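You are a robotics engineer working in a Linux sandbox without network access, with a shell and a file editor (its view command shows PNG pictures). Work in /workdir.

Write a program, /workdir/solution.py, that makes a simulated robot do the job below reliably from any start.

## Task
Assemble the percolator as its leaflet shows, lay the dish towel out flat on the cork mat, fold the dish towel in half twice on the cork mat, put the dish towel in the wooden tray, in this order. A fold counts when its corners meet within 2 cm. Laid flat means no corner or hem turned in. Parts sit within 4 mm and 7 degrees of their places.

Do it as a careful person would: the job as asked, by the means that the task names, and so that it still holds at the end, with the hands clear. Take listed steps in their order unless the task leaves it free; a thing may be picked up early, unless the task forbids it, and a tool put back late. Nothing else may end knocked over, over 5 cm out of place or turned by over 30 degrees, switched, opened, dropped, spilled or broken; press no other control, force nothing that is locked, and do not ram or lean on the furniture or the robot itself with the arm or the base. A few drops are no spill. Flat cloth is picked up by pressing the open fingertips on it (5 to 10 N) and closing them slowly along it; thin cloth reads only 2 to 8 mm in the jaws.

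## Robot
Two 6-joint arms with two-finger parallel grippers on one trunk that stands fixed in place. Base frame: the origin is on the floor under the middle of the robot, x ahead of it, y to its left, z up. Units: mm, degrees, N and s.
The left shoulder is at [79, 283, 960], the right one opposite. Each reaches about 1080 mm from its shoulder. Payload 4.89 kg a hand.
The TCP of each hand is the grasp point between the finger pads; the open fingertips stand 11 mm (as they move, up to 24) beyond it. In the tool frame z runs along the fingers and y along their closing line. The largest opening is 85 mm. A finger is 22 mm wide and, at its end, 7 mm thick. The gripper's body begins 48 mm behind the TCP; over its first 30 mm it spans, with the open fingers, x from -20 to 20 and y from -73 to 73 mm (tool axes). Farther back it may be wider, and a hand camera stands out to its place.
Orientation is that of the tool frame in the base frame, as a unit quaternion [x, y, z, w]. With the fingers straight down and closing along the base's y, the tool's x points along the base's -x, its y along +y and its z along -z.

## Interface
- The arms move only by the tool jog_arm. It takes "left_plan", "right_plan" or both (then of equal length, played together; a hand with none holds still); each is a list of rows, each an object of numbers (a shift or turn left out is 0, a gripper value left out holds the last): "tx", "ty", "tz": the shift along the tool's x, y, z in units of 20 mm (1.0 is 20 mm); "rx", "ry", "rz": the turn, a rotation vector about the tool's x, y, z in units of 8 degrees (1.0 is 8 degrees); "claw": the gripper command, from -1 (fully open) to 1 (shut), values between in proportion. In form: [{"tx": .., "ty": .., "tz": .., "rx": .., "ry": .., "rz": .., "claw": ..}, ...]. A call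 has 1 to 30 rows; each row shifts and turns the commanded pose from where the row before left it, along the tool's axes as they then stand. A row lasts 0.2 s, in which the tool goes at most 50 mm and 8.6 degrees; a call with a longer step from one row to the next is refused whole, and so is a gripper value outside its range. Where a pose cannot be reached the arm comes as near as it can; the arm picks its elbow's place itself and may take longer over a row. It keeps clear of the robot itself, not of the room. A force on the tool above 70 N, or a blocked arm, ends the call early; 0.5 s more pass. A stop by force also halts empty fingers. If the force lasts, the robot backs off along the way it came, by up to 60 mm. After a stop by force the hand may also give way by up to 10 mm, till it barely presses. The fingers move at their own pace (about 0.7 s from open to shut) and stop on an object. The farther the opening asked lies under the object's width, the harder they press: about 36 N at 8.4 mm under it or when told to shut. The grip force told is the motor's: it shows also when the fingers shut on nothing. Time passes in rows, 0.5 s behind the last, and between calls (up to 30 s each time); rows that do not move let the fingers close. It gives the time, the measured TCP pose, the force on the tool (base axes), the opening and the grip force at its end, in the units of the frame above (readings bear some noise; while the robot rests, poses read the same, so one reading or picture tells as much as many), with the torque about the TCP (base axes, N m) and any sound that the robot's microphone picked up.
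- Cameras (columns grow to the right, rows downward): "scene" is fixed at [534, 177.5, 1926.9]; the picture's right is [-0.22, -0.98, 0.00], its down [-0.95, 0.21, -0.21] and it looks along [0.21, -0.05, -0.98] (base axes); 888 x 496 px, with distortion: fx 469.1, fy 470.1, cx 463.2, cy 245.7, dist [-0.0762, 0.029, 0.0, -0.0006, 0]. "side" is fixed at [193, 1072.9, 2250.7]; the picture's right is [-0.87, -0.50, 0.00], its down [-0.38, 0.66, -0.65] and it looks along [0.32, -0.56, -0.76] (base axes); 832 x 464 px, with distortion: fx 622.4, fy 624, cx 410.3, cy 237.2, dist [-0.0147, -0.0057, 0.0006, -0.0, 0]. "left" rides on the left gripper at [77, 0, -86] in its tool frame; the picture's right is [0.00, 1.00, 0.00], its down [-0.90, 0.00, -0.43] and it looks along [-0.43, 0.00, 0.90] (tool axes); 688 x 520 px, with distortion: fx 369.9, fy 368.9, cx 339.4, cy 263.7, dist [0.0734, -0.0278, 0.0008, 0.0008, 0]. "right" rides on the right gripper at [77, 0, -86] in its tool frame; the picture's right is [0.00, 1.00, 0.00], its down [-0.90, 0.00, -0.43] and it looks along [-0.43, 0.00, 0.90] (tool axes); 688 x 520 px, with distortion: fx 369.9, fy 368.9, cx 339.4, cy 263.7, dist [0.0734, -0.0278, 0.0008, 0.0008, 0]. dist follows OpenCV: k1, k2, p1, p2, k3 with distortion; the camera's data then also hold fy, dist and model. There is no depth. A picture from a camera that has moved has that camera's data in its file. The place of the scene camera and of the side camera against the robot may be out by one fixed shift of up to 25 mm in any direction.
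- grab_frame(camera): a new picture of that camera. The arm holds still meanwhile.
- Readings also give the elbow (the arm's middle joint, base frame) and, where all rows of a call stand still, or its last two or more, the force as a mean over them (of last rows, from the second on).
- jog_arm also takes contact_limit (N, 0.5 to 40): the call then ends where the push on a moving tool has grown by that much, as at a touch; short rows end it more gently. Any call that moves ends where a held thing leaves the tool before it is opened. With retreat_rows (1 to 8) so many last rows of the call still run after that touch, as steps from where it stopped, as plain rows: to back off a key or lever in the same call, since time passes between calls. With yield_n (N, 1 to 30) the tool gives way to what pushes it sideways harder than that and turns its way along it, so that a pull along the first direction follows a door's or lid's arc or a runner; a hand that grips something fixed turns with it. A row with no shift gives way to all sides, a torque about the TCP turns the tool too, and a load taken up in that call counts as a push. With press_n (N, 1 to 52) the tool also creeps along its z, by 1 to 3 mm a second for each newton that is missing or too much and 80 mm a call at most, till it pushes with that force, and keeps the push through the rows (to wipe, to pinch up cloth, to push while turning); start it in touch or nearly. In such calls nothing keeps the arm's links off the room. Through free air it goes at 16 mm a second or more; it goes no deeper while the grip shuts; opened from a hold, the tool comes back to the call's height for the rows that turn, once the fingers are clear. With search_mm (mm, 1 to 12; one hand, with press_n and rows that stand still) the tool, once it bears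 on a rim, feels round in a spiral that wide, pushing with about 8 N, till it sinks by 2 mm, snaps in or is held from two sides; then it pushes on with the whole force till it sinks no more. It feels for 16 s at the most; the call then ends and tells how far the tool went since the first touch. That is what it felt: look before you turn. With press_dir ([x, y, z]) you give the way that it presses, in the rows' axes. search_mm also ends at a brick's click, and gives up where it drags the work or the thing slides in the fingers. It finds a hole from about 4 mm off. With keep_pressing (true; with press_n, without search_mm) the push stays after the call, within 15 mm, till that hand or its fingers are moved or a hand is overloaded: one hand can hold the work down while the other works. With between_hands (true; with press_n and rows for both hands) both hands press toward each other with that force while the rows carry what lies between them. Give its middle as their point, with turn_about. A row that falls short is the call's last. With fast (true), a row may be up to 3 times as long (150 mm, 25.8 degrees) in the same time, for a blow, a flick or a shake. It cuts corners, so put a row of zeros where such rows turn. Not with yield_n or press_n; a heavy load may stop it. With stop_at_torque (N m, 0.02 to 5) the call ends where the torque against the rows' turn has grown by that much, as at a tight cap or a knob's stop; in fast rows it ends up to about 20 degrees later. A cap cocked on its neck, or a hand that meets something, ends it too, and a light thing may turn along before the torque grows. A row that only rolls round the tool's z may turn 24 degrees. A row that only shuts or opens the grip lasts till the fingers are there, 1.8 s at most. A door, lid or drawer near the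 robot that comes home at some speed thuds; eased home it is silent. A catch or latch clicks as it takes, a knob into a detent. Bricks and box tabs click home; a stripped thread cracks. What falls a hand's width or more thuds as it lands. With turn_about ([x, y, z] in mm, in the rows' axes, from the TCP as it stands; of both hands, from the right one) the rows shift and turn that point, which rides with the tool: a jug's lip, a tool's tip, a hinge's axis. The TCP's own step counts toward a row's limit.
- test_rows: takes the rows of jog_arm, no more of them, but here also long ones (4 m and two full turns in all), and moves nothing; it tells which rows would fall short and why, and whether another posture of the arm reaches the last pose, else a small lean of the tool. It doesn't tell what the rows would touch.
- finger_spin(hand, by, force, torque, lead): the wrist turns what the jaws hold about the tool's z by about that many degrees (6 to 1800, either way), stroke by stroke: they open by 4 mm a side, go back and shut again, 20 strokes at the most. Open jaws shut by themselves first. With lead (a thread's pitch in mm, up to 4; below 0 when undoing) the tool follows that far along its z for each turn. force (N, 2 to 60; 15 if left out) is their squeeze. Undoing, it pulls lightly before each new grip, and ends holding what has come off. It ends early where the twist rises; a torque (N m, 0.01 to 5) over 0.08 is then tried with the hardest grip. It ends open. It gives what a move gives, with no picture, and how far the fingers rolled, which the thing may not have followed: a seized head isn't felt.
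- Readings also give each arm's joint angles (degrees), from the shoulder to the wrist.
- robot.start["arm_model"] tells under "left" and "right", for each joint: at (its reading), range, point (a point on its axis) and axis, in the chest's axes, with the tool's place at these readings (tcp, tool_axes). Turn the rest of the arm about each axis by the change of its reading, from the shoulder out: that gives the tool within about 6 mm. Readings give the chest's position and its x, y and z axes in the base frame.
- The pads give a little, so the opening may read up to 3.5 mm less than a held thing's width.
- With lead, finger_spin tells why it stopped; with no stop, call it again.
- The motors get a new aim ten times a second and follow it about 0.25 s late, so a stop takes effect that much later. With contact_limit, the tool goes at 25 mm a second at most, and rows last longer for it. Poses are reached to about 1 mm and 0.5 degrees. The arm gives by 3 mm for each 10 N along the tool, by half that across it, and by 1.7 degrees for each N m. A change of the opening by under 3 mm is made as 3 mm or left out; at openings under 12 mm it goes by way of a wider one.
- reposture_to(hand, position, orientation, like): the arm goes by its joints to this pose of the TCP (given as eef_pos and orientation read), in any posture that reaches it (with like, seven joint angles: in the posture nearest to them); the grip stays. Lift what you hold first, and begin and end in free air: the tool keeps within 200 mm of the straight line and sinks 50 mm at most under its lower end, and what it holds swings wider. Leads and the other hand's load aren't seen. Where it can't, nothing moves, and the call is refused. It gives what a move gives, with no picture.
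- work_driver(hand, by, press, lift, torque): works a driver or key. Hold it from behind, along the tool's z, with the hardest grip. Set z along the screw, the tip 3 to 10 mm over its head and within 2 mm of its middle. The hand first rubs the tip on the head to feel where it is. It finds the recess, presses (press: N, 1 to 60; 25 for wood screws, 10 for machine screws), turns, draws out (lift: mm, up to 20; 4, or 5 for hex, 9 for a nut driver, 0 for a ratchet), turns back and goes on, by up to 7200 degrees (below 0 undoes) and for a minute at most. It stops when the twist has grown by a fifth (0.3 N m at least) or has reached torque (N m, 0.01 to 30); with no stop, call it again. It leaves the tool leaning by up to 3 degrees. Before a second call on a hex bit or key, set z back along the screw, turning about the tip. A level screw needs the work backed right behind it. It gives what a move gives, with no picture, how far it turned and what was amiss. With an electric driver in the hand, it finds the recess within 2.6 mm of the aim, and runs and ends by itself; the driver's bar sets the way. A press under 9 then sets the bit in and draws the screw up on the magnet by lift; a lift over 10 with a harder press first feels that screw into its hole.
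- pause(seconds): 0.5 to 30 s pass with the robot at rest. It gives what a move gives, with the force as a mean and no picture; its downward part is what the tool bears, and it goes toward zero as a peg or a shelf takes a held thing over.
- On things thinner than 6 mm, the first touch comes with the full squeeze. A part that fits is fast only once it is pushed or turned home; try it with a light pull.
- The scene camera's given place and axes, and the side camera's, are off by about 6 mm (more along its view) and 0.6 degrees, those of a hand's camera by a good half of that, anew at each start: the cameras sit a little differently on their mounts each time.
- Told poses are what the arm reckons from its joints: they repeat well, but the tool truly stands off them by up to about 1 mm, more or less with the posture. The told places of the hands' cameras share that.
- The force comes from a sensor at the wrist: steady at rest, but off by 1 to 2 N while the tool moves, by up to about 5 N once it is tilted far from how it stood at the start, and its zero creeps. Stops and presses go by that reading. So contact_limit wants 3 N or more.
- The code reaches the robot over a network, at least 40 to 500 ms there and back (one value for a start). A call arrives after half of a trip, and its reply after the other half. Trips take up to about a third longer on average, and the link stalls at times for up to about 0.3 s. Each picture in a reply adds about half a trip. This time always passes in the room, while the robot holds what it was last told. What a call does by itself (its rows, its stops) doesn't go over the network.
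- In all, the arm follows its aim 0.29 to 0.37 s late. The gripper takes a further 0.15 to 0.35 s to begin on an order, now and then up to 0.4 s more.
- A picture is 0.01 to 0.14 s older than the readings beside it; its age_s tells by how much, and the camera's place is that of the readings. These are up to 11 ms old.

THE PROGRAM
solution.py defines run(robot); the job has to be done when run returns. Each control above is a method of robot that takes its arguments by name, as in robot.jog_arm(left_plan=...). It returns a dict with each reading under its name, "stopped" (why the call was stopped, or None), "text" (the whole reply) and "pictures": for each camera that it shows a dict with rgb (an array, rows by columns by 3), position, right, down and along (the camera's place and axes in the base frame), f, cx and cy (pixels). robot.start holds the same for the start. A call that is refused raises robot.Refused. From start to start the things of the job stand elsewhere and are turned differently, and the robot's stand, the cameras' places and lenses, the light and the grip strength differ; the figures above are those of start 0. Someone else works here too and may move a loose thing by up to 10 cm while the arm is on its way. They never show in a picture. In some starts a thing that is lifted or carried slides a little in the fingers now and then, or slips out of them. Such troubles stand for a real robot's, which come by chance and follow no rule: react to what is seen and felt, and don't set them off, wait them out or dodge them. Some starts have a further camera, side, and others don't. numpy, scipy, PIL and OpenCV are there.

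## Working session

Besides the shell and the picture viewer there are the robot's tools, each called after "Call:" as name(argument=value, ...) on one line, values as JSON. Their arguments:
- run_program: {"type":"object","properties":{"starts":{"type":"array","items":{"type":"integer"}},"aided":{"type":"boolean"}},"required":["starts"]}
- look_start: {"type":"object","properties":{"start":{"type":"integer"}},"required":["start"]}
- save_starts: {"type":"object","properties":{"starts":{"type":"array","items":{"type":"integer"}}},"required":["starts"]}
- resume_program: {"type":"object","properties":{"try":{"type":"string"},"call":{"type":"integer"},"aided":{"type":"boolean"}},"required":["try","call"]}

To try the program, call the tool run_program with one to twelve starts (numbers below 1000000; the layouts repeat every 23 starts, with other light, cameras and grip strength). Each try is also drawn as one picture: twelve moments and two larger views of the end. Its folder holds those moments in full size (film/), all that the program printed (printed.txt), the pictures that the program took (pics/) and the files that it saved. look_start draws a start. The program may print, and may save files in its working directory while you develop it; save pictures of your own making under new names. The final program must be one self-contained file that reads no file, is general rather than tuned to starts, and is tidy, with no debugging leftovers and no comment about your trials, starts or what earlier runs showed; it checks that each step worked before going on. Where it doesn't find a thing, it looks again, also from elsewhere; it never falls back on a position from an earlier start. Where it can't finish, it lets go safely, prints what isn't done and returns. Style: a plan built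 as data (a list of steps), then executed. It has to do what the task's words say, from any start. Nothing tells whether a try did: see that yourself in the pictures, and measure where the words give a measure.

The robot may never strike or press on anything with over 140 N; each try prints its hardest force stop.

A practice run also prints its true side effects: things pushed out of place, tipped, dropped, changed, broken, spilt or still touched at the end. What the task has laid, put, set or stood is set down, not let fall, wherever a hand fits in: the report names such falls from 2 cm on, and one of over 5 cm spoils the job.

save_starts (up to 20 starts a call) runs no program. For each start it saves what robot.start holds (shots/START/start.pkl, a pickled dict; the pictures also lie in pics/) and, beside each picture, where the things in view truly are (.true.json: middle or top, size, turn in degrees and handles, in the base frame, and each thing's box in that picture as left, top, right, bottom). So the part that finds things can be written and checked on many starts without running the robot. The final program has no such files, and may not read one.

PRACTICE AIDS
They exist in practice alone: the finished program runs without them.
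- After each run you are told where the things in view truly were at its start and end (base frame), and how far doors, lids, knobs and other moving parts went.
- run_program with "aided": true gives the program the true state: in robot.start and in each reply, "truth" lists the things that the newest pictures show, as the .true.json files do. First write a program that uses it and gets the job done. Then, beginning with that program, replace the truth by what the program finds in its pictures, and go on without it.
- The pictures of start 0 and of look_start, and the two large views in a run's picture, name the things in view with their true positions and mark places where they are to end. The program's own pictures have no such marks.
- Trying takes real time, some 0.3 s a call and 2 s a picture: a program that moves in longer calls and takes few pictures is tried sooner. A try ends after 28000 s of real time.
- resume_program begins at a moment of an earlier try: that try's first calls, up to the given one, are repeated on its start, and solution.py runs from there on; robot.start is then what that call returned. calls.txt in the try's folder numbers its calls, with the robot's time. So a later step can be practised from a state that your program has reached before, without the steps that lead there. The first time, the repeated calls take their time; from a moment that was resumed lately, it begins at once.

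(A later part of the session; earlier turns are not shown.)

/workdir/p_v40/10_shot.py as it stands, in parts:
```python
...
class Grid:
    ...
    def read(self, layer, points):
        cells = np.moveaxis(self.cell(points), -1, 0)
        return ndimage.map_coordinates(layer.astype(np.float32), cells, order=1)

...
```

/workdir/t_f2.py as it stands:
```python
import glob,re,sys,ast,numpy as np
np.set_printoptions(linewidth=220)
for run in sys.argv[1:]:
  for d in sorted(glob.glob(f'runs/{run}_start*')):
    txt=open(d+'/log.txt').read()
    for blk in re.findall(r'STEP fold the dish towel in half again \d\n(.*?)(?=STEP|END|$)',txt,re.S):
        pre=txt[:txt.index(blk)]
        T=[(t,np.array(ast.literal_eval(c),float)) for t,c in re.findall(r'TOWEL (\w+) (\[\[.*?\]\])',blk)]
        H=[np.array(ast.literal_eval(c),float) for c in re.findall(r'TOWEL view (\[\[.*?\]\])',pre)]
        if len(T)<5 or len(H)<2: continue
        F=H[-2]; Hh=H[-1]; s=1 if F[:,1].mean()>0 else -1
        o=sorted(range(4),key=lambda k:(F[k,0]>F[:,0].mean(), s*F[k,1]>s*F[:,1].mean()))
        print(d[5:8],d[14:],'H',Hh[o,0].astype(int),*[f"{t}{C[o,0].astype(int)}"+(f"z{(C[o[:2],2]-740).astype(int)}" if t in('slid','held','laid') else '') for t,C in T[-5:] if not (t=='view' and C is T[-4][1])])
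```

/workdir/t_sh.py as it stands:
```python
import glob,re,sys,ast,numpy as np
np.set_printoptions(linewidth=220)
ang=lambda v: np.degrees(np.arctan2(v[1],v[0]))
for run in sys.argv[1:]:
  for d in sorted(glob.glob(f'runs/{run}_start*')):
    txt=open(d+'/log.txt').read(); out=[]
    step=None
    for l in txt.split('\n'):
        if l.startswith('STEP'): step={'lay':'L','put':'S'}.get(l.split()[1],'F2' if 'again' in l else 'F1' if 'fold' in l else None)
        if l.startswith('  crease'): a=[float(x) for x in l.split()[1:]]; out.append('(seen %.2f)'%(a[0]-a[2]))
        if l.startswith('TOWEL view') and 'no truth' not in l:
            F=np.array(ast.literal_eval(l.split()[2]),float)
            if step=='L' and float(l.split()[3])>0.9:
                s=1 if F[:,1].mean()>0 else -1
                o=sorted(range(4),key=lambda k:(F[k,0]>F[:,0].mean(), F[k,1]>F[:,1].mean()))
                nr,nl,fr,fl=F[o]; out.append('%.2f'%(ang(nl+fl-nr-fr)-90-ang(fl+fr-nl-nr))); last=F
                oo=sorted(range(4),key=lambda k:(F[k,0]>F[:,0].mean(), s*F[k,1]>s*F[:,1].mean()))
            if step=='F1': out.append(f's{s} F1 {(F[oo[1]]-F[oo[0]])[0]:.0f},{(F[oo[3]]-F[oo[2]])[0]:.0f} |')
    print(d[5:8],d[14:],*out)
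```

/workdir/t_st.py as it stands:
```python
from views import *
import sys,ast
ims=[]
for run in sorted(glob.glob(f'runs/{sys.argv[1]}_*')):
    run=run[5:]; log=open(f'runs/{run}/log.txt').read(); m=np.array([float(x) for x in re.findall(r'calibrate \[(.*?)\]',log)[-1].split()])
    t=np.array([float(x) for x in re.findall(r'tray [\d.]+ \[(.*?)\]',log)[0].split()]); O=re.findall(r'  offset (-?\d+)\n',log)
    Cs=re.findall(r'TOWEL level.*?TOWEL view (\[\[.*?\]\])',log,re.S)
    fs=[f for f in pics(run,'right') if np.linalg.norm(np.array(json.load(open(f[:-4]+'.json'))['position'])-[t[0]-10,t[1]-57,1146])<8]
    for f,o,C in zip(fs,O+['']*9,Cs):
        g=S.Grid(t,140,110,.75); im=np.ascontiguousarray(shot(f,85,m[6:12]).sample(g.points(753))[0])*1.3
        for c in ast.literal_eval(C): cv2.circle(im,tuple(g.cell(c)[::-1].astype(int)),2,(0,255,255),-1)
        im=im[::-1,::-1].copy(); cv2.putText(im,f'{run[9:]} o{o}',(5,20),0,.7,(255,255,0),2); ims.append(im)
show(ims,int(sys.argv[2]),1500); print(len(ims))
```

Call:
run_program(starts=[126,127,128,129,130,131,132,133,134,135,136,137], aided=true)

```text
start 126: the program ran to its end; ended at 337 s after 144 calls; force stops 0; side effects: none; picture: runs/041_start126/film.png
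truly, at the start (base frame, mm): coffee pot middle [918.0, 437.0, 797.0], turned 87.0 degrees; pump stem middle [661.0, 491.0, 804.0], turned -82.0 degrees; coffee basket middle [669.0, 351.0, 758.0], turned 126.0 degrees; spreader plate middle [775.0, 357.0, 746.0], turned -79.0 degrees; coffee pot lid middle [787.0, 477.0, 759.0], turned 50.0 degrees; dish towel middle [812.0, -35.0, 767.0], its own corners [[683.0, -23.0, 754.0], [784.0, -34.0, 745.0], [950.0, -41.0, 747.0], [787.0, -86.0, 782.0]], 20% lying open; cork mat top [810.0, -10.0, 744.0], turned -90.0 degrees; wooden tray top [790.0, -433.0, 746.0], turned -90.0 degrees
truly, at the end (base frame, mm): coffee pot middle [918.0, 437.0, 797.0], turned 87.0 degrees; pump stem middle [661.0, 491.0, 804.0], turned -82.0 degrees; coffee basket middle [669.0, 351.0, 758.0], turned 126.0 degrees; spreader plate middle [775.0, 357.0, 746.0], turned -79.0 degrees; coffee pot lid middle [787.0, 477.0, 759.0], turned 50.0 degrees; dish towel middle [782.0, -432.0, 750.0], its own corners [[684.0, -365.0, 754.0], [678.0, -368.0, 747.0], [684.0, -358.0, 748.0], [684.0, -362.0, 753.0]], 26% lying open; cork mat top [810.0, -10.0, 744.0], turned -90.0 degrees; wooden tray top [790.0, -433.0, 746.0], turned -90.0 degrees; wooden tray middle [790.0, -433.0, 757.0], turned -90.0 degrees
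The job is done.

start 127: the program ran to its end; ended at 396 s after 171 calls; force stops 0; side effects: none; picture: runs/041_start127/film.png
truly, at the start (base frame, mm): coffee pot middle [929.0, 339.0, 797.0], turned -35.0 degrees; pump stem middle [627.0, 490.0, 804.0], turned 150.0 degrees; coffee basket middle [677.0, 357.0, 758.0], turned 164.0 degrees; spreader plate middle [771.0, 349.0, 746.0], turned -56.0 degrees; coffee pot lid middle [807.0, 512.0, 759.0], turned -106.0 degrees; dish towel middle [825.0, -29.0, 770.0], its own corners [[702.0, 0.0, 746.0], [800.0, -46.0, 746.0], [954.0, -68.0, 747.0], [772.0, -41.0, 803.0]], 18% lying open; cork mat top [810.0, -10.0, 744.0], turned -90.0 degrees; wooden tray top [790.0, -433.0, 746.0], turned -90.0 degrees
truly, at the end (base frame, mm): coffee pot middle [929.0, 339.0, 797.0], turned -35.0 degrees; pump stem middle [627.0, 490.0, 804.0], turned 150.0 degrees; coffee basket middle [677.0, 357.0, 758.0], turned 164.0 degrees; spreader plate middle [771.0, 349.0, 746.0], turned -56.0 degrees; coffee pot lid middle [807.0, 512.0, 759.0], turned -106.0 degrees; dish towel middle [786.0, -428.0, 752.0], its own corners [[689.0, -367.0, 762.0], [681.0, -369.0, 747.0], [683.0, -361.0, 751.0], [684.0, -368.0, 756.0]], 26% lying open; cork mat top [810.0, -10.0, 744.0], turned -90.0 degrees; wooden tray top [790.0, -433.0, 746.0], turned -90.0 degrees; wooden tray middle [790.0, -433.0, 757.0], turned -90.0 degrees
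The job is done.

start 128: the program ran to its end; ended at 442 s after 196 calls; force stops 0; side effects: none; picture: runs/041_start128/film.png
truly, at the start (base frame, mm): coffee pot middle [922.0, 369.0, 797.0], turned -37.0 degrees; pump stem middle [682.0, 469.0, 804.0], turned -139.0 degrees; coffee basket middle [657.0, 360.0, 758.0], turned -56.0 degrees; spreader plate middle [783.0, 362.0, 746.0], turned -99.0 degrees; coffee pot lid middle [814.0, 513.0, 759.0], turned 93.0 degrees; dish towel middle [805.0, 20.0, 765.0], its own corners [[667.0, 53.0, 749.0], [764.0, 37.0, 745.0], [933.0, 13.0, 747.0], [764.0, 4.0, 804.0]], 21% lying open; cork mat top [810.0, -10.0, 744.0], turned -90.0 degrees; wooden tray top [790.0, -433.0, 746.0], turned -90.0 degrees
truly, at the end (base frame, mm): coffee pot middle [922.0, 369.0, 797.0], turned -37.0 degrees; pump stem middle [682.0, 469.0, 804.0], turned -139.0 degrees; coffee basket middle [657.0, 360.0, 758.0], turned -56.0 degrees; spreader plate middle [783.0, 362.0, 746.0], turned -99.0 degrees; coffee pot lid middle [814.0, 513.0, 759.0], turned 93.0 degrees; dish towel middle [785.0, -429.0, 750.0], its own corners [[688.0, -360.0, 756.0], [698.0, -372.0, 747.0], [687.0, -355.0, 747.0], [685.0, -361.0, 755.0]], 25% lying open; cork mat top [810.0, -10.0, 744.0], turned -90.0 degrees; wooden tray top [790.0, -433.0, 746.0], turned -90.0 degrees; wooden tray middle [790.0, -433.0, 757.0], turned -90.0 degrees
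The job is done.

start 129: the program ran to its end; ended at 303 s after 146 calls; force stops 0; side effects: none; picture: runs/041_start129/film.png
truly, at the start (base frame, mm): coffee pot middle [891.0, 314.0, 797.0], turned -15.0 degrees; pump stem middle [723.0, 445.0, 804.0], turned -17.0 degrees; coffee basket middle [633.0, 307.0, 758.0], turned -15.0 degrees; spreader plate middle [730.0, 344.0, 746.0], turned 110.0 degrees; coffee pot lid middle [833.0, 438.0, 759.0], turned -87.0 degrees; dish towel middle [849.0, -154.0, 766.0], its own corners [[733.0, -100.0, 759.0], [814.0, -141.0, 745.0], [985.0, -183.0, 745.0], [802.0, -185.0, 797.0]], 17% lying open; cork mat top [810.0, -60.0, 744.0], turned -90.0 degrees; wooden tray top [790.0, -483.0, 746.0], turned -90.0 degrees
truly, at the end (base frame, mm): coffee pot middle [891.0, 314.0, 797.0], turned -15.0 degrees; pump stem middle [723.0, 445.0, 804.0], turned -17.0 degrees; coffee basket middle [633.0, 307.0, 758.0], turned -15.0 degrees; spreader plate middle [730.0, 344.0, 746.0], turned 110.0 degrees; coffee pot lid middle [833.0, 438.0, 759.0], turned -87.0 degrees; dish towel middle [785.0, -479.0, 750.0], its own corners [[685.0, -412.0, 752.0], [685.0, -412.0, 747.0], [683.0, -409.0, 748.0], [686.0, -410.0, 750.0]], 25% lying open; cork mat top [810.0, -60.0, 744.0], turned -90.0 degrees; wooden tray top [790.0, -483.0, 746.0], turned -90.0 degrees; wooden tray middle [790.0, -483.0, 757.0], turned -90.0 degrees
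The job is done.

start 130: the program ran to its end; ended at 594 s after 287 calls; force stops 0; side effects: none; picture: runs/041_start130/film.png
truly, at the start (base frame, mm): coffee pot middle [942.0, 317.0, 797.0], turned -10.0 degrees; pump stem middle [716.0, 504.0, 804.0], turned 6.0 degrees; coffee basket middle [696.0, 409.0, 758.0], turned -68.0 degrees; spreader plate middle [788.0, 336.0, 746.0], turned 70.0 degrees; coffee pot lid middle [850.0, 467.0, 759.0], turned -58.0 degrees; dish towel middle [824.0, -51.0, 769.0], its own corners [[687.0, -38.0, 747.0], [792.0, -63.0, 745.0], [955.0, -72.0, 745.0], [782.0, -22.0, 772.0]], 16% lying open; cork mat top [810.0, -10.0, 744.0], turned -90.0 degrees; wooden tray top [790.0, -433.0, 746.0], turned -90.0 degrees
truly, at the end (base frame, mm): coffee pot middle [942.0, 317.0, 797.0], turned -10.0 degrees; pump stem middle [716.0, 504.0, 804.0], turned 6.0 degrees; coffee basket middle [696.0, 409.0, 758.0], turned -68.0 degrees; spreader plate middle [788.0, 336.0, 746.0], turned 70.0 degrees; coffee pot lid middle [850.0, 467.0, 759.0], turned -58.0 degrees; dish towel middle [774.0, -56.0, 745.0], its own corners [[625.0, -264.0, 745.0], [909.0, -255.0, 764.0], [925.0, 148.0, 752.0], [631.0, 153.0, 745.0]], 100% lying open; cork mat top [810.0, -10.0, 744.0], turned -90.0 degrees; wooden tray top [790.0, -433.0, 746.0], turned -90.0 degrees; wooden tray middle [790.0, -433.0, 757.0], turned -90.0 degrees
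Not done: fold the dish towel in half; fold the dish towel in half again; put the dish towel in the wooden tray

start 131: the program ran to its end; ended at 279 s after 132 calls; force stops 0; side effects: none; picture: runs/041_start131/film.png
truly, at the start (base frame, mm): coffee pot middle [918.0, 322.0, 797.0], turned 49.0 degrees; pump stem middle [707.0, 497.0, 804.0], turned 74.0 degrees; coffee basket middle [663.0, 364.0, 758.0], turned -157.0 degrees; spreader plate middle [784.0, 392.0, 746.0], turned 170.0 degrees; coffee pot lid middle [843.0, 506.0, 759.0], turned 86.0 degrees; dish towel middle [850.0, -49.0, 766.0], its own corners [[715.0, -16.0, 745.0], [800.0, -64.0, 745.0], [939.0, -98.0, 745.0], [803.0, -1.0, 758.0]], 20% lying open; cork mat top [810.0, -10.0, 744.0], turned -90.0 degrees; wooden tray top [790.0, -433.0, 746.0], turned -90.0 degrees
truly, at the end (base frame, mm): coffee pot middle [918.0, 322.0, 797.0], turned 49.0 degrees; pump stem middle [707.0, 497.0, 804.0], turned 74.0 degrees; coffee basket middle [663.0, 364.0, 758.0], turned -157.0 degrees; spreader plate middle [784.0, 392.0, 746.0], turned 170.0 degrees; coffee pot lid middle [843.0, 506.0, 759.0], turned 86.0 degrees; dish towel middle [788.0, -427.0, 751.0], its own corners [[684.0, -362.0, 757.0], [687.0, -364.0, 747.0], [686.0, -358.0, 749.0], [686.0, -361.0, 752.0]], 26% lying open; cork mat top [810.0, -10.0, 744.0], turned -90.0 degrees; wooden tray top [790.0, -433.0, 746.0], turned -90.0 degrees; wooden tray middle [790.0, -433.0, 757.0], turned -90.0 degrees
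The job is done.

start 132: the program ran to its end; ended at 421 s after 181 calls; force stops 0; side effects: none; picture: runs/041_start132/film.png
truly, at the start (base frame, mm): coffee pot middle [940.0, 421.0, 797.0], turned -125.0 degrees; pump stem middle [795.0, 514.0, 804.0], turned 50.0 degrees; coffee basket middle [695.0, 452.0, 758.0], turned 86.0 degrees; spreader plate middle [785.0, 401.0, 746.0], turned -49.0 degrees; coffee pot lid middle [930.0, 598.0, 759.0], turned 143.0 degrees; dish towel middle [835.0, 95.0, 766.0], its own corners [[714.0, 175.0, 756.0], [790.0, 110.0, 745.0], [929.0, 15.0, 745.0], [866.0, 146.0, 755.0]], 19% lying open; cork mat top [810.0, 90.0, 744.0], turned -90.0 degrees; wooden tray top [790.0, -333.0, 746.0], turned -90.0 degrees
truly, at the end (base frame, mm): coffee pot middle [940.0, 421.0, 797.0], turned -125.0 degrees; pump stem middle [795.0, 514.0, 804.0], turned 50.0 degrees; coffee basket middle [695.0, 452.0, 758.0], turned 86.0 degrees; spreader plate middle [785.0, 401.0, 746.0], turned -49.0 degrees; coffee pot lid middle [930.0, 598.0, 759.0], turned 143.0 degrees; dish towel middle [785.0, -334.0, 750.0], its own corners [[688.0, -405.0, 753.0], [685.0, -401.0, 747.0], [686.0, -408.0, 750.0], [686.0, -406.0, 751.0]], 26% lying open; cork mat top [810.0, 90.0, 744.0], turned -90.0 degrees; wooden tray top [790.0, -333.0, 746.0], turned -90.0 degrees; wooden tray middle [790.0, -333.0, 757.0], turned -90.0 degrees
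The job is done.

start 133: the program ran to its end; ended at 360 s after 146 calls; force stops 0; side effects: none; picture: runs/041_start133/film.png
truly, at the start (base frame, mm): coffee pot middle [912.0, 325.0, 797.0], turned 146.0 degrees; pump stem middle [668.0, 346.0, 804.0], turned -88.0 degrees; coffee basket middle [670.0, 490.0, 758.0], turned 30.0 degrees; spreader plate middle [762.0, 361.0, 746.0], turned 87.0 degrees; coffee pot lid middle [814.0, 491.0, 759.0], turned -177.0 degrees; dish towel middle [777.0, -30.0, 769.0], its own corners [[662.0, 15.0, 745.0], [748.0, -22.0, 745.0], [883.0, -110.0, 745.0], [735.0, -7.0, 804.0]], 17% lying open; cork mat top [810.0, -10.0, 744.0], turned -90.0 degrees; wooden tray top [790.0, -433.0, 746.0], turned -90.0 degrees
truly, at the end (base frame, mm): coffee pot middle [912.0, 325.0, 797.0], turned 146.0 degrees; pump stem middle [668.0, 346.0, 804.0], turned -88.0 degrees; coffee basket middle [670.0, 490.0, 758.0], turned 30.0 degrees; spreader plate middle [762.0, 361.0, 746.0], turned 87.0 degrees; coffee pot lid middle [814.0, 491.0, 759.0], turned -177.0 degrees; dish towel middle [784.0, -430.0, 750.0], its own corners [[684.0, -364.0, 752.0], [686.0, -360.0, 747.0], [685.0, -356.0, 748.0], [682.0, -364.0, 751.0]], 26% lying open; cork mat top [810.0, -10.0, 744.0], turned -90.0 degrees; wooden tray top [790.0, -433.0, 746.0], turned -90.0 degrees; wooden tray middle [790.0, -433.0, 757.0], turned -90.0 degrees
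The job is done.

start 134: the program ran to its end; ended at 351 s after 153 calls; force stops 0; side effects: none; picture: runs/041_start134/film.png
truly, at the start (base frame, mm): coffee pot middle [858.0, 249.0, 797.0], turned 108.0 degrees; pump stem middle [668.0, 326.0, 804.0], turned 173.0 degrees; coffee basket middle [675.0, 232.0, 758.0], turned -76.0 degrees; spreader plate middle [774.0, 409.0, 746.0], turned -66.0 degrees; coffee pot lid middle [889.0, 416.0, 759.0], turned -15.0 degrees; dish towel middle [772.0, -157.0, 765.0], its own corners [[637.0, -138.0, 745.0], [733.0, -147.0, 745.0], [889.0, -113.0, 751.0], [722.0, -259.0, 745.0]], 24% lying open; cork mat top [810.0, -110.0, 744.0], turned -90.0 degrees; wooden tray top [790.0, -533.0, 746.0], turned -90.0 degrees
truly, at the end (base frame, mm): coffee pot middle [858.0, 249.0, 797.0], turned 108.0 degrees; pump stem middle [668.0, 326.0, 804.0], turned 173.0 degrees; coffee basket middle [675.0, 232.0, 758.0], turned -76.0 degrees; spreader plate middle [774.0, 409.0, 746.0], turned -66.0 degrees; coffee pot lid middle [889.0, 416.0, 759.0], turned -15.0 degrees; dish towel middle [784.0, -533.0, 751.0], its own corners [[689.0, -463.0, 754.0], [690.0, -488.0, 747.0], [692.0, -456.0, 747.0], [688.0, -459.0, 752.0]], 26% lying open; cork mat top [810.0, -110.0, 744.0], turned -90.0 degrees; wooden tray top [790.0, -533.0, 746.0], turned -90.0 degrees; wooden tray middle [790.0, -533.0, 757.0], turned -90.0 degrees
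The job is done.

start 135: the program ran to its end; ended at 312 s after 154 calls; force stops 0; side effects: none; picture: runs/041_start135/film.png
truly, at the start (base frame, mm): coffee pot middle [921.0, 246.0, 797.0], turned 171.0 degrees; pump stem middle [646.0, 258.0, 804.0], turned 145.0 degrees; coffee basket middle [693.0, 419.0, 758.0], turned 180.0 degrees; spreader plate middle [791.0, 263.0, 746.0], turned -178.0 degrees; coffee pot lid middle [823.0, 399.0, 759.0], turned -81.0 degrees; dish towel middle [843.0, -179.0, 764.0], its own corners [[759.0, -91.0, 766.0], [816.0, -155.0, 745.0], [962.0, -236.0, 747.0], [794.0, -278.0, 745.0]], 21% lying open; cork mat top [810.0, -110.0, 744.0], turned -90.0 degrees; wooden tray top [790.0, -533.0, 746.0], turned -90.0 degrees
truly, at the end (base frame, mm): coffee pot middle [921.0, 246.0, 797.0], turned 171.0 degrees; pump stem middle [646.0, 258.0, 804.0], turned 145.0 degrees; coffee basket middle [693.0, 419.0, 758.0], turned 180.0 degrees; spreader plate middle [791.0, 263.0, 746.0], turned -178.0 degrees; coffee pot lid middle [823.0, 399.0, 759.0], turned -81.0 degrees; dish towel middle [786.0, -532.0, 750.0], its own corners [[689.0, -462.0, 753.0], [687.0, -463.0, 747.0], [687.0, -459.0, 749.0], [689.0, -460.0, 751.0]], 26% lying open; cork mat top [810.0, -110.0, 744.0], turned -90.0 degrees; wooden tray top [790.0, -533.0, 746.0], turned -90.0 degrees; wooden tray middle [790.0, -533.0, 757.0], turned -90.0 degrees
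The job is done.

start 136: the program ran to its end; ended at 514 s after 215 calls; force stops 0; side effects: none; picture: runs/041_start136/film.png
truly, at the start (base frame, mm): coffee pot middle [900.0, 367.0, 797.0], turned -7.0 degrees; pump stem middle [645.0, 519.0, 804.0], turned 16.0 degrees; coffee basket middle [656.0, 401.0, 758.0], turned -11.0 degrees; spreader plate middle [750.0, 370.0, 746.0], turned -10.0 degrees; coffee pot lid middle [844.0, 504.0, 759.0], turned 137.0 degrees; dish towel middle [775.0, -63.0, 765.0], its own corners [[663.0, -15.0, 755.0], [759.0, -58.0, 745.0], [890.0, -71.0, 745.0], [696.0, -136.0, 752.0]], 23% lying open; cork mat top [810.0, -10.0, 744.0], turned -90.0 degrees; wooden tray top [790.0, -433.0, 746.0], turned -90.0 degrees
truly, at the end (base frame, mm): coffee pot middle [900.0, 367.0, 797.0], turned -7.0 degrees; pump stem middle [645.0, 519.0, 804.0], turned 16.0 degrees; coffee basket middle [656.0, 401.0, 758.0], turned -11.0 degrees; spreader plate middle [750.0, 370.0, 746.0], turned -10.0 degrees; coffee pot lid middle [844.0, 504.0, 759.0], turned 137.0 degrees; dish towel middle [777.0, -117.0, 767.0], its own corners [[765.0, -196.0, 767.0], [835.0, -113.0, 752.0], [831.0, -201.0, 745.0], [774.0, -186.0, 769.0]], 15% lying open; cork mat top [810.0, -10.0, 744.0], turned -90.0 degrees; wooden tray top [790.0, -433.0, 746.0], turned -90.0 degrees; wooden tray middle [790.0, -433.0, 757.0], turned -90.0 degrees
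Not done: lay the dish towel out flat on the cork mat; fold the dish towel in half; fold the dish towel in half again; put the dish towel in the wooden tray

start 137: the program ran to its end; ended at 387 s after 184 calls; force stops 0; side effects: none; picture: runs/041_start137/film.png
truly, at the start (base frame, mm): coffee pot middle [882.0, 229.0, 797.0], turned 106.0 degrees; pump stem middle [617.0, 334.0, 804.0], turned -80.0 degrees; coffee basket middle [652.0, 215.0, 758.0], turned -70.0 degrees; spreader plate middle [748.0, 235.0, 746.0], turned -85.0 degrees; coffee pot lid middle [742.0, 381.0, 759.0], turned -107.0 degrees; dish towel middle [827.0, -103.0, 766.0], its own corners [[710.0, -32.0, 745.0], [797.0, -85.0, 745.0], [928.0, -149.0, 753.0], [749.0, -133.0, 745.0]], 21% lying open; cork mat top [810.0, -110.0, 744.0], turned -90.0 degrees; wooden tray top [790.0, -533.0, 746.0], turned -90.0 degrees
truly, at the end (base frame, mm): coffee pot middle [882.0, 229.0, 797.0], turned 106.0 degrees; pump stem middle [617.0, 334.0, 804.0], turned -80.0 degrees; coffee basket middle [652.0, 215.0, 758.0], turned -70.0 degrees; spreader plate middle [748.0, 235.0, 746.0], turned -85.0 degrees; coffee pot lid middle [742.0, 381.0, 759.0], turned -107.0 degrees; dish towel middle [792.0, -530.0, 752.0], its own corners [[703.0, -459.0, 747.0], [691.0, -469.0, 751.0], [692.0, -457.0, 750.0], [696.0, -457.0, 749.0]], 25% lying open; cork mat top [810.0, -110.0, 744.0], turned -90.0 degrees; wooden tray top [790.0, -533.0, 746.0], turned -90.0 degrees; wooden tray middle [790.0, -533.0, 757.0], turned -90.0 degrees
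The job is done.
```

```bash
cd /workdir; python3 lg3.py 041; python3 t_off.py 041; python3 t_sh.py 041; grep -h "skew" runs/041_*/log.txt | awk '{printf $2" "}'; echo; python3 t_f2.py 041 | tr -s ' '
```

```text
start126 
 #L a19 407x292/s8/b4 413x295/s3/b3 414x296/s3/b2 
 #F1 301x209/s2/b4(7) 
 #F2 305x209/s3/b8(7) 209x151/s2/b7(12) 
 #S 213x146/s2/b6(12) 207x147/s3/b9(12) END []
start127 
 #L a17 !no corner of a flap lies free 
 #L a51 404x286/s11/b3 410x293/s5/b4 
 #F1 302x204/s4/b5(13) 
 #F2 307x205/s4/b6(13) 207x150/s2/b6(14) 
 #S 209x144/s2/b6(13) 206x149/s3/b9(17) END []
start128 
 #L a22 414x294/s4/b9 413x297/s3/b4 415x297/s2/b11 415x297/s2/b5 414x297/s2/b11 415x297/s2/b5 415x297/s2/b11 
 #F1 301x210/s3/b4(21) 
 #F2 307x209/s3/b7(21) 211x152/s3/b6(22) 
 #S 213x147/s2/b6(22) 206x146/s2/b4(20) END []
start129 
 #L a17 411x294/s4/b5 413x296/s3/b4 414x297/s2/b4 
 #F1 300x209/s1/b3(4) 
 #F2 306x210/s3/b7(5) 213x151/s2/b7(9) 
 #S 214x145/s2/b5(9) 206x146/s2/b2(5) END []
start130 
 #L a14 411x294/s5/b4 413x296/s2/b4 
 #F1 309x209/s7/b12(33) ! does not lie folded in half 
 #L 309x208/s7/b12(33) !no two opposite corners were caugh 
 #L a19 409x294/s6/b9 412x297/s4/b4 411x296/s4/b10 413x297/s3/b2 413x297/s3/b8 413x297/s3/b3 413x297/s3/b8 
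 #F1 END ['fo
start131 
 #L a18 399x289/s15/b6 412x296/s4/b4 
 #F1 300x208/s2/b3(7) 
 #F2 308x208/s7/b6(10) 210x151/s2/b11(14) 
 #S 213x146/s2/b7(12) 205x144/s2/b1(11) END []
start132 
 #L a19 !no corner of a flap lies free 
 #L a46 394x288/s19/b9 411x294/s3/b3 413x296/s2/b4 
 #F1 301x207/s1/b5(8) 
 #F2 309x209/s6/b6(8) 212x152/s3/b9(11) 
 #S 214x146/s2/b7(11) 204x147/s3/b2(8) END []
start133 
 #L a16 409x295/s7/b4 415x296/s3/b4 415x297/s2/b4 
 #F1 299x210/s2/b3(5) 
 #F2 306x210/s3/b7(5) 214x151/s3/b8(15) 
 #S 215x147/s3/b10(16) 207x147/s2/b6(9) END []
start134 
 #L a22 402x289/s10/b3 414x296/s3/b3 415x297/s2/b5 
 #F1 301x209/s1/b3(7) 
 #F2 307x209/s3/b7(7) 212x152/s2/b7(12) 
 #S 214x148/s2/b6(13) 206x146/s2/b4(32) END []
start135 
 #L a19 411x295/s4/b5 414x296/s2/b4 414x297/s3/b3 
 #F1 300x208/s1/b3(6) 
 #F2 306x208/s3/b7(7) 209x151/s2/b6(8) 
 #S 212x147/s2/b4(8) 205x146/s2/b2(6) END []
start136 
 #L a22 398x275/s17/b3 412x295/s3/b3 413x297/s3/b11 415x297/s2/b5 413x295/s4/b10 413x297/s2/b3 413x296/s3/b11 
 #F1 306x204/s4/b10(30) ! does not lie folded in half 
 #L 306x204/s4/b10(30) !no two opposite corners were caugh 
 #L END ['la
start137 
 #L a20 412x295/s5/b8 414x296/s2/b5 415x297/s3/b11 415x297/s2/b7 413x297/s3/b11 414x296/s2/b5 
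 #F1 301x209/s2/b5(13) 
 #F2 310x209/s3/b8(12) 212x152/s2/b8(15) 
 #S 215x148/s3/b7(17) 205x141/s4/b9(16) END []
126 z [-1 -1 -1  6] F1 n [-5,2,0] f [-7,1,-1] F2 [7,0,1] [0,-5,5] [-2,-5,7] S [6,-10,1] [6,-6,6] [6,-3,7]
127 z [-1  5 10  0] F1 n [-10,3,-5] f [-5,-4,-11] F2 [6,3,7] [0,-1,9] [3,3,13] S [2,-8,4] [3,-1,9] [8,-2,15]
128 z [-1 -1 -1  5] F1 n [-4,2,-1] f [-16,13,0] F2 [17,-12,0] [11,-17,6] [12,-16,8] S [-11,-17,0] [-13,-11,8] [-10,-12,9]
129 z [-1 -1 -1  2] F1 n [-3,1,-1] f [-3,3,-1] F2 [3,-4,1] [1,-8,2] [0,-8,4] S [-2,-3,1] [1,-2,3] [0,0,5]
130 z [-1 -1  0  1] F1 n [-21,25,-1] f [-22,1,0]
131 z [-1  4  1 -1] F1 n [-6,-2,-4] f [-6,3,-2] F2 [6,-2,2] [3,-5,5] [3,-8,11] S [-1,-6,2] [-1,-3,5] [-3,-2,10]
132 z [-1  2  6 -1] F1 n [-7,3,0] f [-6,0,-4] F2 [7,1,4] [3,-9,4] [4,-7,6] S [1,-7,3] [1,-5,4] [3,-4,6]
133 z [-1 -1 -1 -1] F1 n [-2,1,-1] f [-2,4,-1] F2 [2,-4,1] [-6,-12,5] [-6,-11,8] S [-1,-4,1] [-4,4,4] [-2,4,5]
134 z [-1 -1 -1  4] F1 n [-3,2,-1] f [-6,2,-2] F2 [6,0,1] [2,-7,7] [0,-6,10] S [2,-32,0] [-2,-29,5] [-1,-25,7]
135 z [-1 -1  0  1] F1 n [-6,2,-1] f [-3,2,-2] F2 [4,-1,3] [2,-4,5] [2,-3,7] S [0,-4,2] [2,-3,4] [2,-1,6]
136 z [ 1  0 -1  6] F1 n [-14,9,-3] f [-27,12,0]
137 z [ 0 -1  1 11] F1 n [6,3,-7] f [3,2,-13] F2 [2,-4,4] [2,-11,4] [-7,-12,5] S [-7,-2,2] [-11,-2,3] [-12,10,4]
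041 126 -1.90 1.13 -1.41 s-1 F1 -5,-7 |
041 127 2.35 -0.67 s-1 F1 -10,-5 |
041 128 -3.25 1.16 -2.47 1.08 -2.07 1.01 -2.24 s-1 F1 -4,-16 |
041 129 -1.82 1.24 -0.91 s-1 F1 -3,-3 |
041 130 2.01 -1.07 s-1 F1 -21,-22 | -3.73 1.12 -3.06 0.61 -1.81 0.43 -1.93
041 131 3.34 -1.45 s-1 F1 -6,-6 |
041 132 1.56 -0.90 0.61 s1 F1 -7,-6 |
041 133 -1.85 1.47 -0.53 s-1 F1 -2,-2 |
041 134 -2.29 0.97 -0.65 s-1 F1 -3,-6 |
041 135 -1.79 1.10 -0.75 s-1 F1 -6,-3 |
041 136 1.41 -2.54 1.31 -2.86 1.06 -2.77 s-1 F1 -14,-27 |
041 137 -3.18 1.34 -2.45 1.10 -2.32 -0.01 s-1 F1 6,3 |
-0.94 1.02 0.84 -0.52 0.22 -0.16 0.16 -0.2 0.31 -0.63 0.52 0.69 -1.17 1.16 -0.69 0.72 -0.77 0.55 0.89 -0.67 0.34 -0.83 0.4 -0.67 0.47 -0.49 0.52 -0.75 0.51 -0.42 1.28 -0.46 0.79 -0.42 0.6 -0.12 0.4 0.13 
041 126 H [622 617 917 910] slid[576 571 870 863]z[-3 -8] held[575 571 870 863]z[5 5] laid[858 857 876 869]z[23 29] view[871 869 878 871]
041 127 H [620 610 911 906] slid[583 574 873 868]z[ 4 -5] held[583 574 871 867]z[4 5] laid[862 863 874 873]z[17 27] view[872 875 878 872]
041 128 H [621 617 917 901] slid[577 574 871 855]z[-4 -8] held[575 573 871 855]z[5 4] laid[860 860 877 860]z[21 27] view[871 872 877 860]
041 129 H [620 617 917 914] slid[574 571 869 866]z[-4 -7] held[572 570 867 865]z[5 5] laid[858 858 883 880]z[30 36] view[882 881 884 881]
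041 131 H [625 619 919 913] slid[579 574 874 868]z[ 2 -6] held[578 573 872 867]z[5 5] laid[862 861 878 871]z[22 29] view[875 875 878 872]
041 132 H [624 617 918 912] slid[580 573 875 869]z[ 0 -2] held[579 573 874 868]z[5 5] laid[862 862 878 872]z[22 30] view[875 876 879 872]
041 133 H [622 620 917 915] slid[575 573 869 867]z[-4 -8] held[574 573 869 867]z[5 4] laid[858 857 879 877]z[23 28] view[871 871 879 877]
041 134 H [620 617 917 911] slid[577 573 872 866]z[-3 -7] held[575 573 871 866]z[5 4] laid[860 860 877 871]z[23 28] view[874 872 878 872]
041 135 H [624 618 918 915] slid[577 571 871 867]z[-3 -7] held[576 571 871 867]z[6 6] laid[860 859 876 872]z[23 30] view[874 874 876 872]
041 137 H [622 628 914 917] slid[574 580 870 874]z[6 4] held[574 580 870 874]z[5 3] laid[862 861 875 878]z[26 24] view[883 874 883 881]
```

```bash
cd /workdir && cat > t_sw.py <<'E'
import glob,re,sys,ast,numpy as np
np.set_printoptions(linewidth=220)
for run in sys.argv[1:]:
  for d in sorted(glob.glob(f'runs/{run}*')):
    txt=open(d+'/log.txt').read()
    for blk in re.findall(r'STEP put the dish[^\n]*\n(.*?)(?=STEP|END|$)',txt,re.S):
        pre=txt[:txt.index(blk)]
        T=[(t,np.array(ast.literal_eval(c),float)) for t,c in re.findall(r'TOWEL (\w+) (\[\[.*?\]\])',blk)]
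        H=[np.array(ast.literal_eval(c),float) for c in re.findall(r'TOWEL view (\[\[.*?\]\])',pre)]
        if len(T)<5 or len(H)<4: continue
        F=H[-4]; s=1 if F[:,1].mean()>0 else -1
        o=sorted(range(4),key=lambda k:(F[k,0]>F[:,0].mean(), s*F[k,1]>s*F[:,1].mean()))
        f=lambda v:str((v*[1,s,1]).astype(int).tolist()).replace(', ',',')
        print(d[5:8],d[14:],'farBot-farTop',*[f"{t}{f(C[o[3]]-C[o[2]])}" for t,C in T if not (t=='slid' and C is T[0][1])],'| z', [int(C[o[3],2]-740) for t,C in T[2:]])
E
python3 t_sw.py 038_start107 040 041; awk '/STEP put/{f=1} f' runs/041_start134/log.txt | cut -c1-150
```

```text
038 107 farBot-farTop view[2,-5,-2] slid[4,-5,-4] held[2,-5,-5] held[-7,-3,-7] held[-8,-3,-6] level[-12,6,-16] held[-19,30,-15] view[-10,26,-11] | z [-7, -3, 266, 266, 47, 16, 7]
040 110 farBot-farTop view[3,-7,-1] slid[3,-7,0] held[3,-8,-1] held[-16,1,-4] held[-14,0,-4] level[-9,1,-12] held[-8,-2,-9] view[-1,-2,-2] | z [-2, 1, 269, 270, 49, 20, 7]
040 111 farBot-farTop view[5,-5,-1] slid[4,-5,0] held[5,-6,-4] held[-4,-5,-8] held[-4,-4,-8] level[-9,4,-17] held[-9,-2,-11] view[-1,-2,-2] | z [-4, -3, 269, 272, 48, 22, 7]
040 117 farBot-farTop view[2,-6,-3] slid[2,-7,-3] held[2,-7,-2] held[-33,14,-1] held[-30,10,-1] level[-11,4,-17] held[-4,-5,-6] view[-2,-3,-2] | z [0, 1, 267, 270, 35, 12, 7]
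040 120 farBot-farTop view[2,8,-2] slid[2,7,0] held[2,7,0] held[1,7,1] held[1,8,1] level[0,6,3] held[1,7,-2] view[0,8,-1] | z [-4, 0, 271, 272, 49, 23, 7]
040 121 farBot-farTop view[3,-7,-2] slid[2,-6,-1] held[2,-7,-2] held[-13,-1,-5] held[-11,-2,-4] level[-7,0,-12] held[-12,1,-9] view[-5,2,-3] | z [-2, 0, 267, 270, 48, 18, 7]
040 122 farBot-farTop view[1,7,-3] slid[2,8,-2] held[2,8,-2] held[-8,9,-4] held[-9,9,-4] level[-4,9,-8] held[-4,9,-5] view[-1,8,-2] | z [-2, 2, 269, 270, 54, 23, 7]
040 123 farBot-farTop view[2,4,-2] slid[2,3,-2] held[2,5,-2] held[-11,15,-10] held[-13,15,-9] level[2,10,-5] held[1,5,-3] view[0,4,-2] | z [-1, 1, 256, 260, 24, 19, 8]
040 124 farBot-farTop view[3,-6,-1] slid[3,-6,-1] held[2,-6,-3] held[-2,-5,-1] held[-2,-5,-2] level[-7,0,-13] held[-6,-3,-8] view[1,-4,-1] | z [-5, -1, 272, 273, 49, 21, 7]
040 125 farBot-farTop view[0,7,-1] slid[0,8,-1] held[-1,8,-1] held[-28,59,-21] held[-27,61,-19] level[-1,34,-24] held[-1,10,-5] view[-1,8,0] | z [-4, 0, 253, 255, 22, 13, 7]
041 126 farBot-farTop view[1,7,-1] slid[1,7,-1] held[1,7,0] held[-11,44,-7] held[-9,43,-6] level[-2,24,-5] held[-5,13,-2] view[-6,10,-1] | z [-3, -1, 249, 255, 23, 13, 7]
041 127 farBot-farTop view[-3,7,-5] slid[1,8,-9] held[-2,8,-6] held[-9,10,1] held[-10,10,2] level[-8,10,-7] held[-7,10,-4] view[-2,8,-4] | z [-9, 0, 273, 273, 58, 26, 7]
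041 128 farBot-farTop view[13,17,0] slid[13,16,3] held[13,14,-4] held[4,41,-10] held[9,32,-7] level[13,12,3] held[6,14,-10] view[11,17,0] | z [1, -7, 249, 253, 28, 8, 7]
041 129 farBot-farTop view[4,3,-1] slid[3,3,0] held[4,3,-1] held[-7,22,-7] held[-7,21,-6] level[2,13,-6] held[2,4,-2] view[2,3,-1] | z [-1, -2, 249, 255, 23, 12, 7]
041 131 farBot-farTop view[2,6,-2] slid[3,7,-2] held[3,6,-1] held[-1,29,-2] held[-1,29,-3] level[3,11,-2] held[2,5,0] view[1,6,-2] | z [-2, 0, 250, 251, 22, 12, 7]
041 132 farBot-farTop view[0,6,-4] slid[0,6,-4] held[0,7,-1] held[-18,14,-8] held[-19,14,-7] level[-5,18,-12] held[-1,8,-3] view[-1,7,-3] | z [0, 1, 265, 266, 40, 21, 7]
041 133 farBot-farTop view[4,2,-1] slid[4,2,0] held[4,3,-1] held[-7,24,-3] held[-6,20,-3] level[-2,7,-1] held[1,3,-1] view[1,4,-1] | z [-1, -1, 251, 255, 24, 11, 7]
041 134 farBot-farTop view[1,6,-2] slid[1,5,-1] held[2,7,-4] held[-21,54,-19] held[-22,52,-18] level[8,42,-13] held[2,31,2] view[-2,32,0] | z [-3, -4, 251, 254, 21, 14, 7]
041 135 farBot-farTop view[2,4,-3] slid[2,4,-1] held[3,4,-4] held[-9,47,-8] held[-6,44,-7] level[4,15,-9] held[-1,5,-6] view[0,4,-2] | z [-4, -5, 251, 255, 22, 12, 7]
041 137 farBot-farTop view[4,2,-6] slid[5,2,-3] held[4,1,-4] held[-16,9,-1] held[-8,5,-7] level[5,3,-9] held[5,2,-9] view[7,2,-2] | z [0, 0, 268, 265, 38, 8, 7]
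STEP put the dish towel in the wooden tray 0
 . draw_open_end r1674 t292  l[605,283,1043] w85.1 r[780,-176,1090] w85.1
 . slide r1683 t298  l[605,283,1043] w85.1 r[800,27,789] w85.1
 . slide r1691 t300  l[605,283,1043] w85.1 r[800,27,760] w85.1
 . slide r1736 t304  l[605,283,1043] w85.1 r[664,106,758] w85.7
 . slide r1744 t306  l[605,283,1043] w85.1 r[663,107,815] w85.1
TOWEL slid [[629,179,754],[636,179,743],[635,185,745],[628,181,752]] 0.26 761.0 spread 13
 . overview r1750 t309  l[714,234,1091] w85.1 r[715,-21,1090] w85.1
TOWEL view [[629,179,754],[636,179,743],[635,185,745],[628,181,752]] 0.26 761.0 spread 13
  seen [735. 107.] b0 214x148 stray 2.7/4 area 0.26 blunt [4 6 4 1] True sides [13, 6, 11, 3, 12, 12]
 . draw_open_end r1761 t312  l[605,283,1044] w85.1 r[715,-21,1090] w85.1
 . slide r1767 t315  l[604,282,1043] w85.1 r[662,105,789] w85.1
 . slide r1774 t317  l[604,282,1043] w85.1 r[662,107,760] w85.1
 . slide r1804 t319  l[604,282,1043] w85.1 r[606,108,758] w85.7
 . slide r1814 t321  l[604,282,1043] w85.1 r[604,107,814] w85.1
TOWEL slid [[574,181,743],[582,181,737],[581,186,738],[573,183,741]] 0.27 761.0 spread 10
 . grip_faces r1820 t325  l[604,282,1043] w85.1 r[565,120,746] w64.4
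 . grip r1839 t327  l[604,282,1043] w85.1 r[565,120,746] w4.0
TOWEL held [[572,179,746],[579,179,736],[577,186,740],[570,181,744]] 0.26 763.0 spread 12
 . lay_in_tray r1897 t331  l[604,282,1043] w85.1 r[726,120,1026] w4.0
TOWEL held [[738,181,1019],[699,129,991],[720,183,1010],[733,183,1018]] 0.08 1020.0 spread 71
 . lay_in_tray r1967 t338  l[604,282,1043] w85.1 r[884,-521,1027] w4.0
TOWEL held [[895,-460,1019],[854,-510,994],[876,-458,1012],[890,-458,1018]] 0.07 1020.0 spread 69
 . lay_in_tray r2021 t342  l[604,282,1043] w85.1 r[690,-522,808] w4.0
TOWEL level [[701,-462,803],[700,-511,761],[692,-469,774],[697,-462,795]] 0.24 809.0 spread 65
 . lay_in_tray r2048 t344  l[604,283,1043] w85.1 r[694,-522,780] w4.0
TOWEL held [[696,-464,769],[693,-491,754],[691,-460,752],[693,-462,766]] 0.25 774.0 spread 31
 . lay_in_tray r2071 t346  l[604,282,1043] w85.1 r[694,-522,782] w18.1
 . lay_in_tray r2089 t348  l[604,282,1043] w85.1 r[664,-523,902] w18.1
 . stow r2092 t351  l[604,283,1043] w85.1 r[775,-515,1061] w85.1
TOWEL view [[689,-463,754],[690,-488,747],[692,-456,747],[688,-459,752]] 0.26 765.0 spread 32
  seen [ 787. -536.] b-2 206x146 stray 2.7/3 area 0.25 blunt [0 4 2 2] True sides [26, 32, 7, 5, 10, 29]
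END []
```

```bash
cd /workdir && python3 t_sw.py 038 039 | cut -c1-9,23-200; grep -h "^  offset -\?[0-9]*$" runs/038*/log.txt runs/039*/log.txt | tr '\n' ' '; python3 t_st.py 041 5
```

```text
038 100 fview[1,6,-2] slid[3,6,-5] held[1,7,-7] held[-16,25,-11] held[-17,25,-10] level[-3,25,-15] held[-3,8,-5] view[-1,7,-6] | z [-5, -4, 255, 260, 26, 18, 7]
038 101 fview[1,7,-1] slid[2,7,-3] held[1,8,-3] held[-2,16,-7] held[-4,29,-8] level[3,19,-7] held[0,7,1] view[-3,9,0] | z [-8, -4, 252, 255, 25, 19, 7]
038 102 fview[15,19,0] slid[13,16,-2] held[11,16,-6] held[-3,17,-10] held[-4,17,-11] level[5,18,-8] held[4,16,-7] view[12,18,-1] | z [-10, -7, 262, 262, 48, 14, 7]
038 103 fview[3,4,-1] slid[3,4,0] held[4,5,-4] held[3,15,-8] held[2,19,-10] level[9,19,-9] held[1,4,-2] view[2,6,-1] | z [-5, -6, 246, 249, 21, 16, 7]
038 104 fview[16,21,-4] slid[16,20,1] held[13,17,-14] held[-6,31,-21] held[-8,31,-21] level[10,35,-15] held[0,25,-22] view[14,20,-6] | z [1, -9, 251, 254, 42, 9, 7]
038 105 fview[1,7,-1] slid[2,7,-3] held[1,8,-2] held[-2,8,1] held[-2,9,1] level[-1,8,1] held[0,7,-1] view[-2,7,0] | z [-8, -2, 273, 274, 55, 23, 7]
038 106 fview[0,6,-2] slid[2,7,-3] held[1,8,-1] held[-23,48,-27] held[-22,42,-23] level[4,20,-14] held[-5,14,-15] view[-1,8,-1] | z [-10, -3, 247, 253, 27, 11, 7]
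038 107 fview[2,-5,-2] slid[4,-5,-4] held[2,-5,-5] held[-7,-3,-7] held[-8,-3,-6] level[-12,6,-16] held[-19,30,-15] view[-10,26,-11] | z [-7, -3, 266, 266, 47, 16, 7]
038 108 fview[3,7,-1] slid[2,7,1] held[3,7,1] held[-1,9,0] held[-2,9,0] level[1,8,1] held[1,6,2] view[1,6,-1] | z [-8, -1, 274, 274, 57, 21, 7]
039 111 fview[0,4,-2] slid[3,3,-5] held[1,4,-5] held[-21,41,-18] held[-22,40,-16] level[-1,26,-18] held[-1,6,-4] view[-2,5,-1] | z [-10, -5, 251, 253, 24, 14, 7]
039 112 fview[0,6,-1] slid[1,7,-1] held[1,6,-1] held[-8,37,-5] held[-7,40,-4] level[2,16,-4] held[0,4,1] view[0,6,-1] | z [-7, -3, 247, 253, 23, 17, 7]
039 113 fview[-2,9,0] slid[0,10,-5] held[-2,10,1] held[-18,24,-9] held[-18,22,-8] level[-4,17,-9] held[-1,10,1] view[-3,11,0] | z [-10, -1, 265, 270, 44, 25, 7]
039 114 fview[1,9,-2] slid[3,8,-2] held[3,10,-5] held[-2,10,-3] held[-4,11,-2] level[1,11,-2] held[-5,11,-8] view[0,9,-1] | z [-10, -4, 272, 277, 52, 24, 7]
039 115 fview[2,16,0] slid[3,16,-2] held[3,16,0] held[2,17,-1] held[3,17,0] level[5,13,3] held[2,16,-2] view[0,14,-1] | z [-9, -5, 274, 276, 56, 22, 7]
039 116 fview[1,3,-3] slid[3,3,-2] held[1,4,-4] held[-19,23,-15] held[-22,24,-12] level[-3,17,-15] held[-3,5,-5] view[-1,4,-4] | z [-6, -2, 256, 261, 29, 20, 7]
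039 118 fview[3,-6,-2] slid[3,-6,-1] held[3,-5,-1] held[-3,-6,-5] held[-3,-6,-6] level[-13,18,-29] held[-4,-2,-9] view[-1,-2,-3] | z [-3, 0, 265, 267, 26, 13, 7]
039 119 fview[1,-3,-1] slid[1,-3,0] held[1,-3,-1] held[-20,13,-8] held[-20,12,-7] level[-12,14,-16] held[-6,1,-10] view[0,0,-2] | z [-3, -2, 262, 264, 33, 15, 8]
  offset -12   offset 12   offset 26   offset 12   offset 26   offset 26   offset 12   offset 26   offset 26   offset 14   offset 14   offset 14   offset 14   offset 14   offset 14   offset 14   offset 14 10
```

```bash
cd /workdir && python3 t_st.py 038 5 && cp v/m.png v/a.png && python3 t_st.py 041 5 && python3 -c "
from PIL import Image
a,b=Image.open('v/a.png'),Image.open('v/m.png'); m=Image.new('RGB',(1500,a.height+b.height)); m.paste(a,(0,0)); m.paste(b,(0,a.height)); m.resize((1200,int(m.height*.8))).save('v/m.png')"; awk '/STEP put/{f=1} f' runs/038_start107/log.txt | grep -v "^ \. \(slide\|draw\|over\)" | cut -c1-150 | tail -16
```

```text
9
10
 . pinch r2845 t629  l[650,190,774] w1.5 r[819,-61,795] w42.0
 . pinch r2850 t630  l[650,190,774] w1.5 r[820,-62,771] w42.0
 . pinch r2897 t640  l[650,190,774] w1.5 r[820,-61,770] w3.6
TOWEL held [[660,204,760],[715,-74,764],[656,-260,745],[811,-76,744]] 0.37 787.0 spread 464
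TOWEL hung [[553,117,1067],[484,-26,878],[538,-243,824],[570,-167,1017]] 0.18 1095.0 spread 435
TOWEL held [[907,117,754],[719,-86,746],[641,-260,750],[884,-181,745]] 0.67 784.0 spread 461
TOWEL laid [[907,117,754],[719,-86,746],[641,-260,750],[884,-181,745]] 0.67 784.0 spread 461
 . release r2955 t650  l[908,104,775] w17.7 r[901,-179,773] w18.3
 . release r2960 t652  l[945,104,854] w17.7 r[940,-179,853] w18.3
TOWEL view [[944,88,745],[719,-86,746],[640,-259,751],[884,-189,746]] 0.7 765.0 spread 461
  seen [769. -94.] b-83 306x285 stray 36.8/50 area 0.70 blunt [12 11  6  1] True sides [284, 190, 254, 283, 461, 195]
  near hem (0.0, [(array([ 640.3, -260.2]), 92), (array([ 885.3, -233.2]), 138)])
TROUBLE the towel's near hem does not lie open
 . grip r2970 t658  l[755,72,1090] w44.7 r[753,-185,1090] w45.3
STEP lay the dish towel out flat on the cork mat 2
END
```

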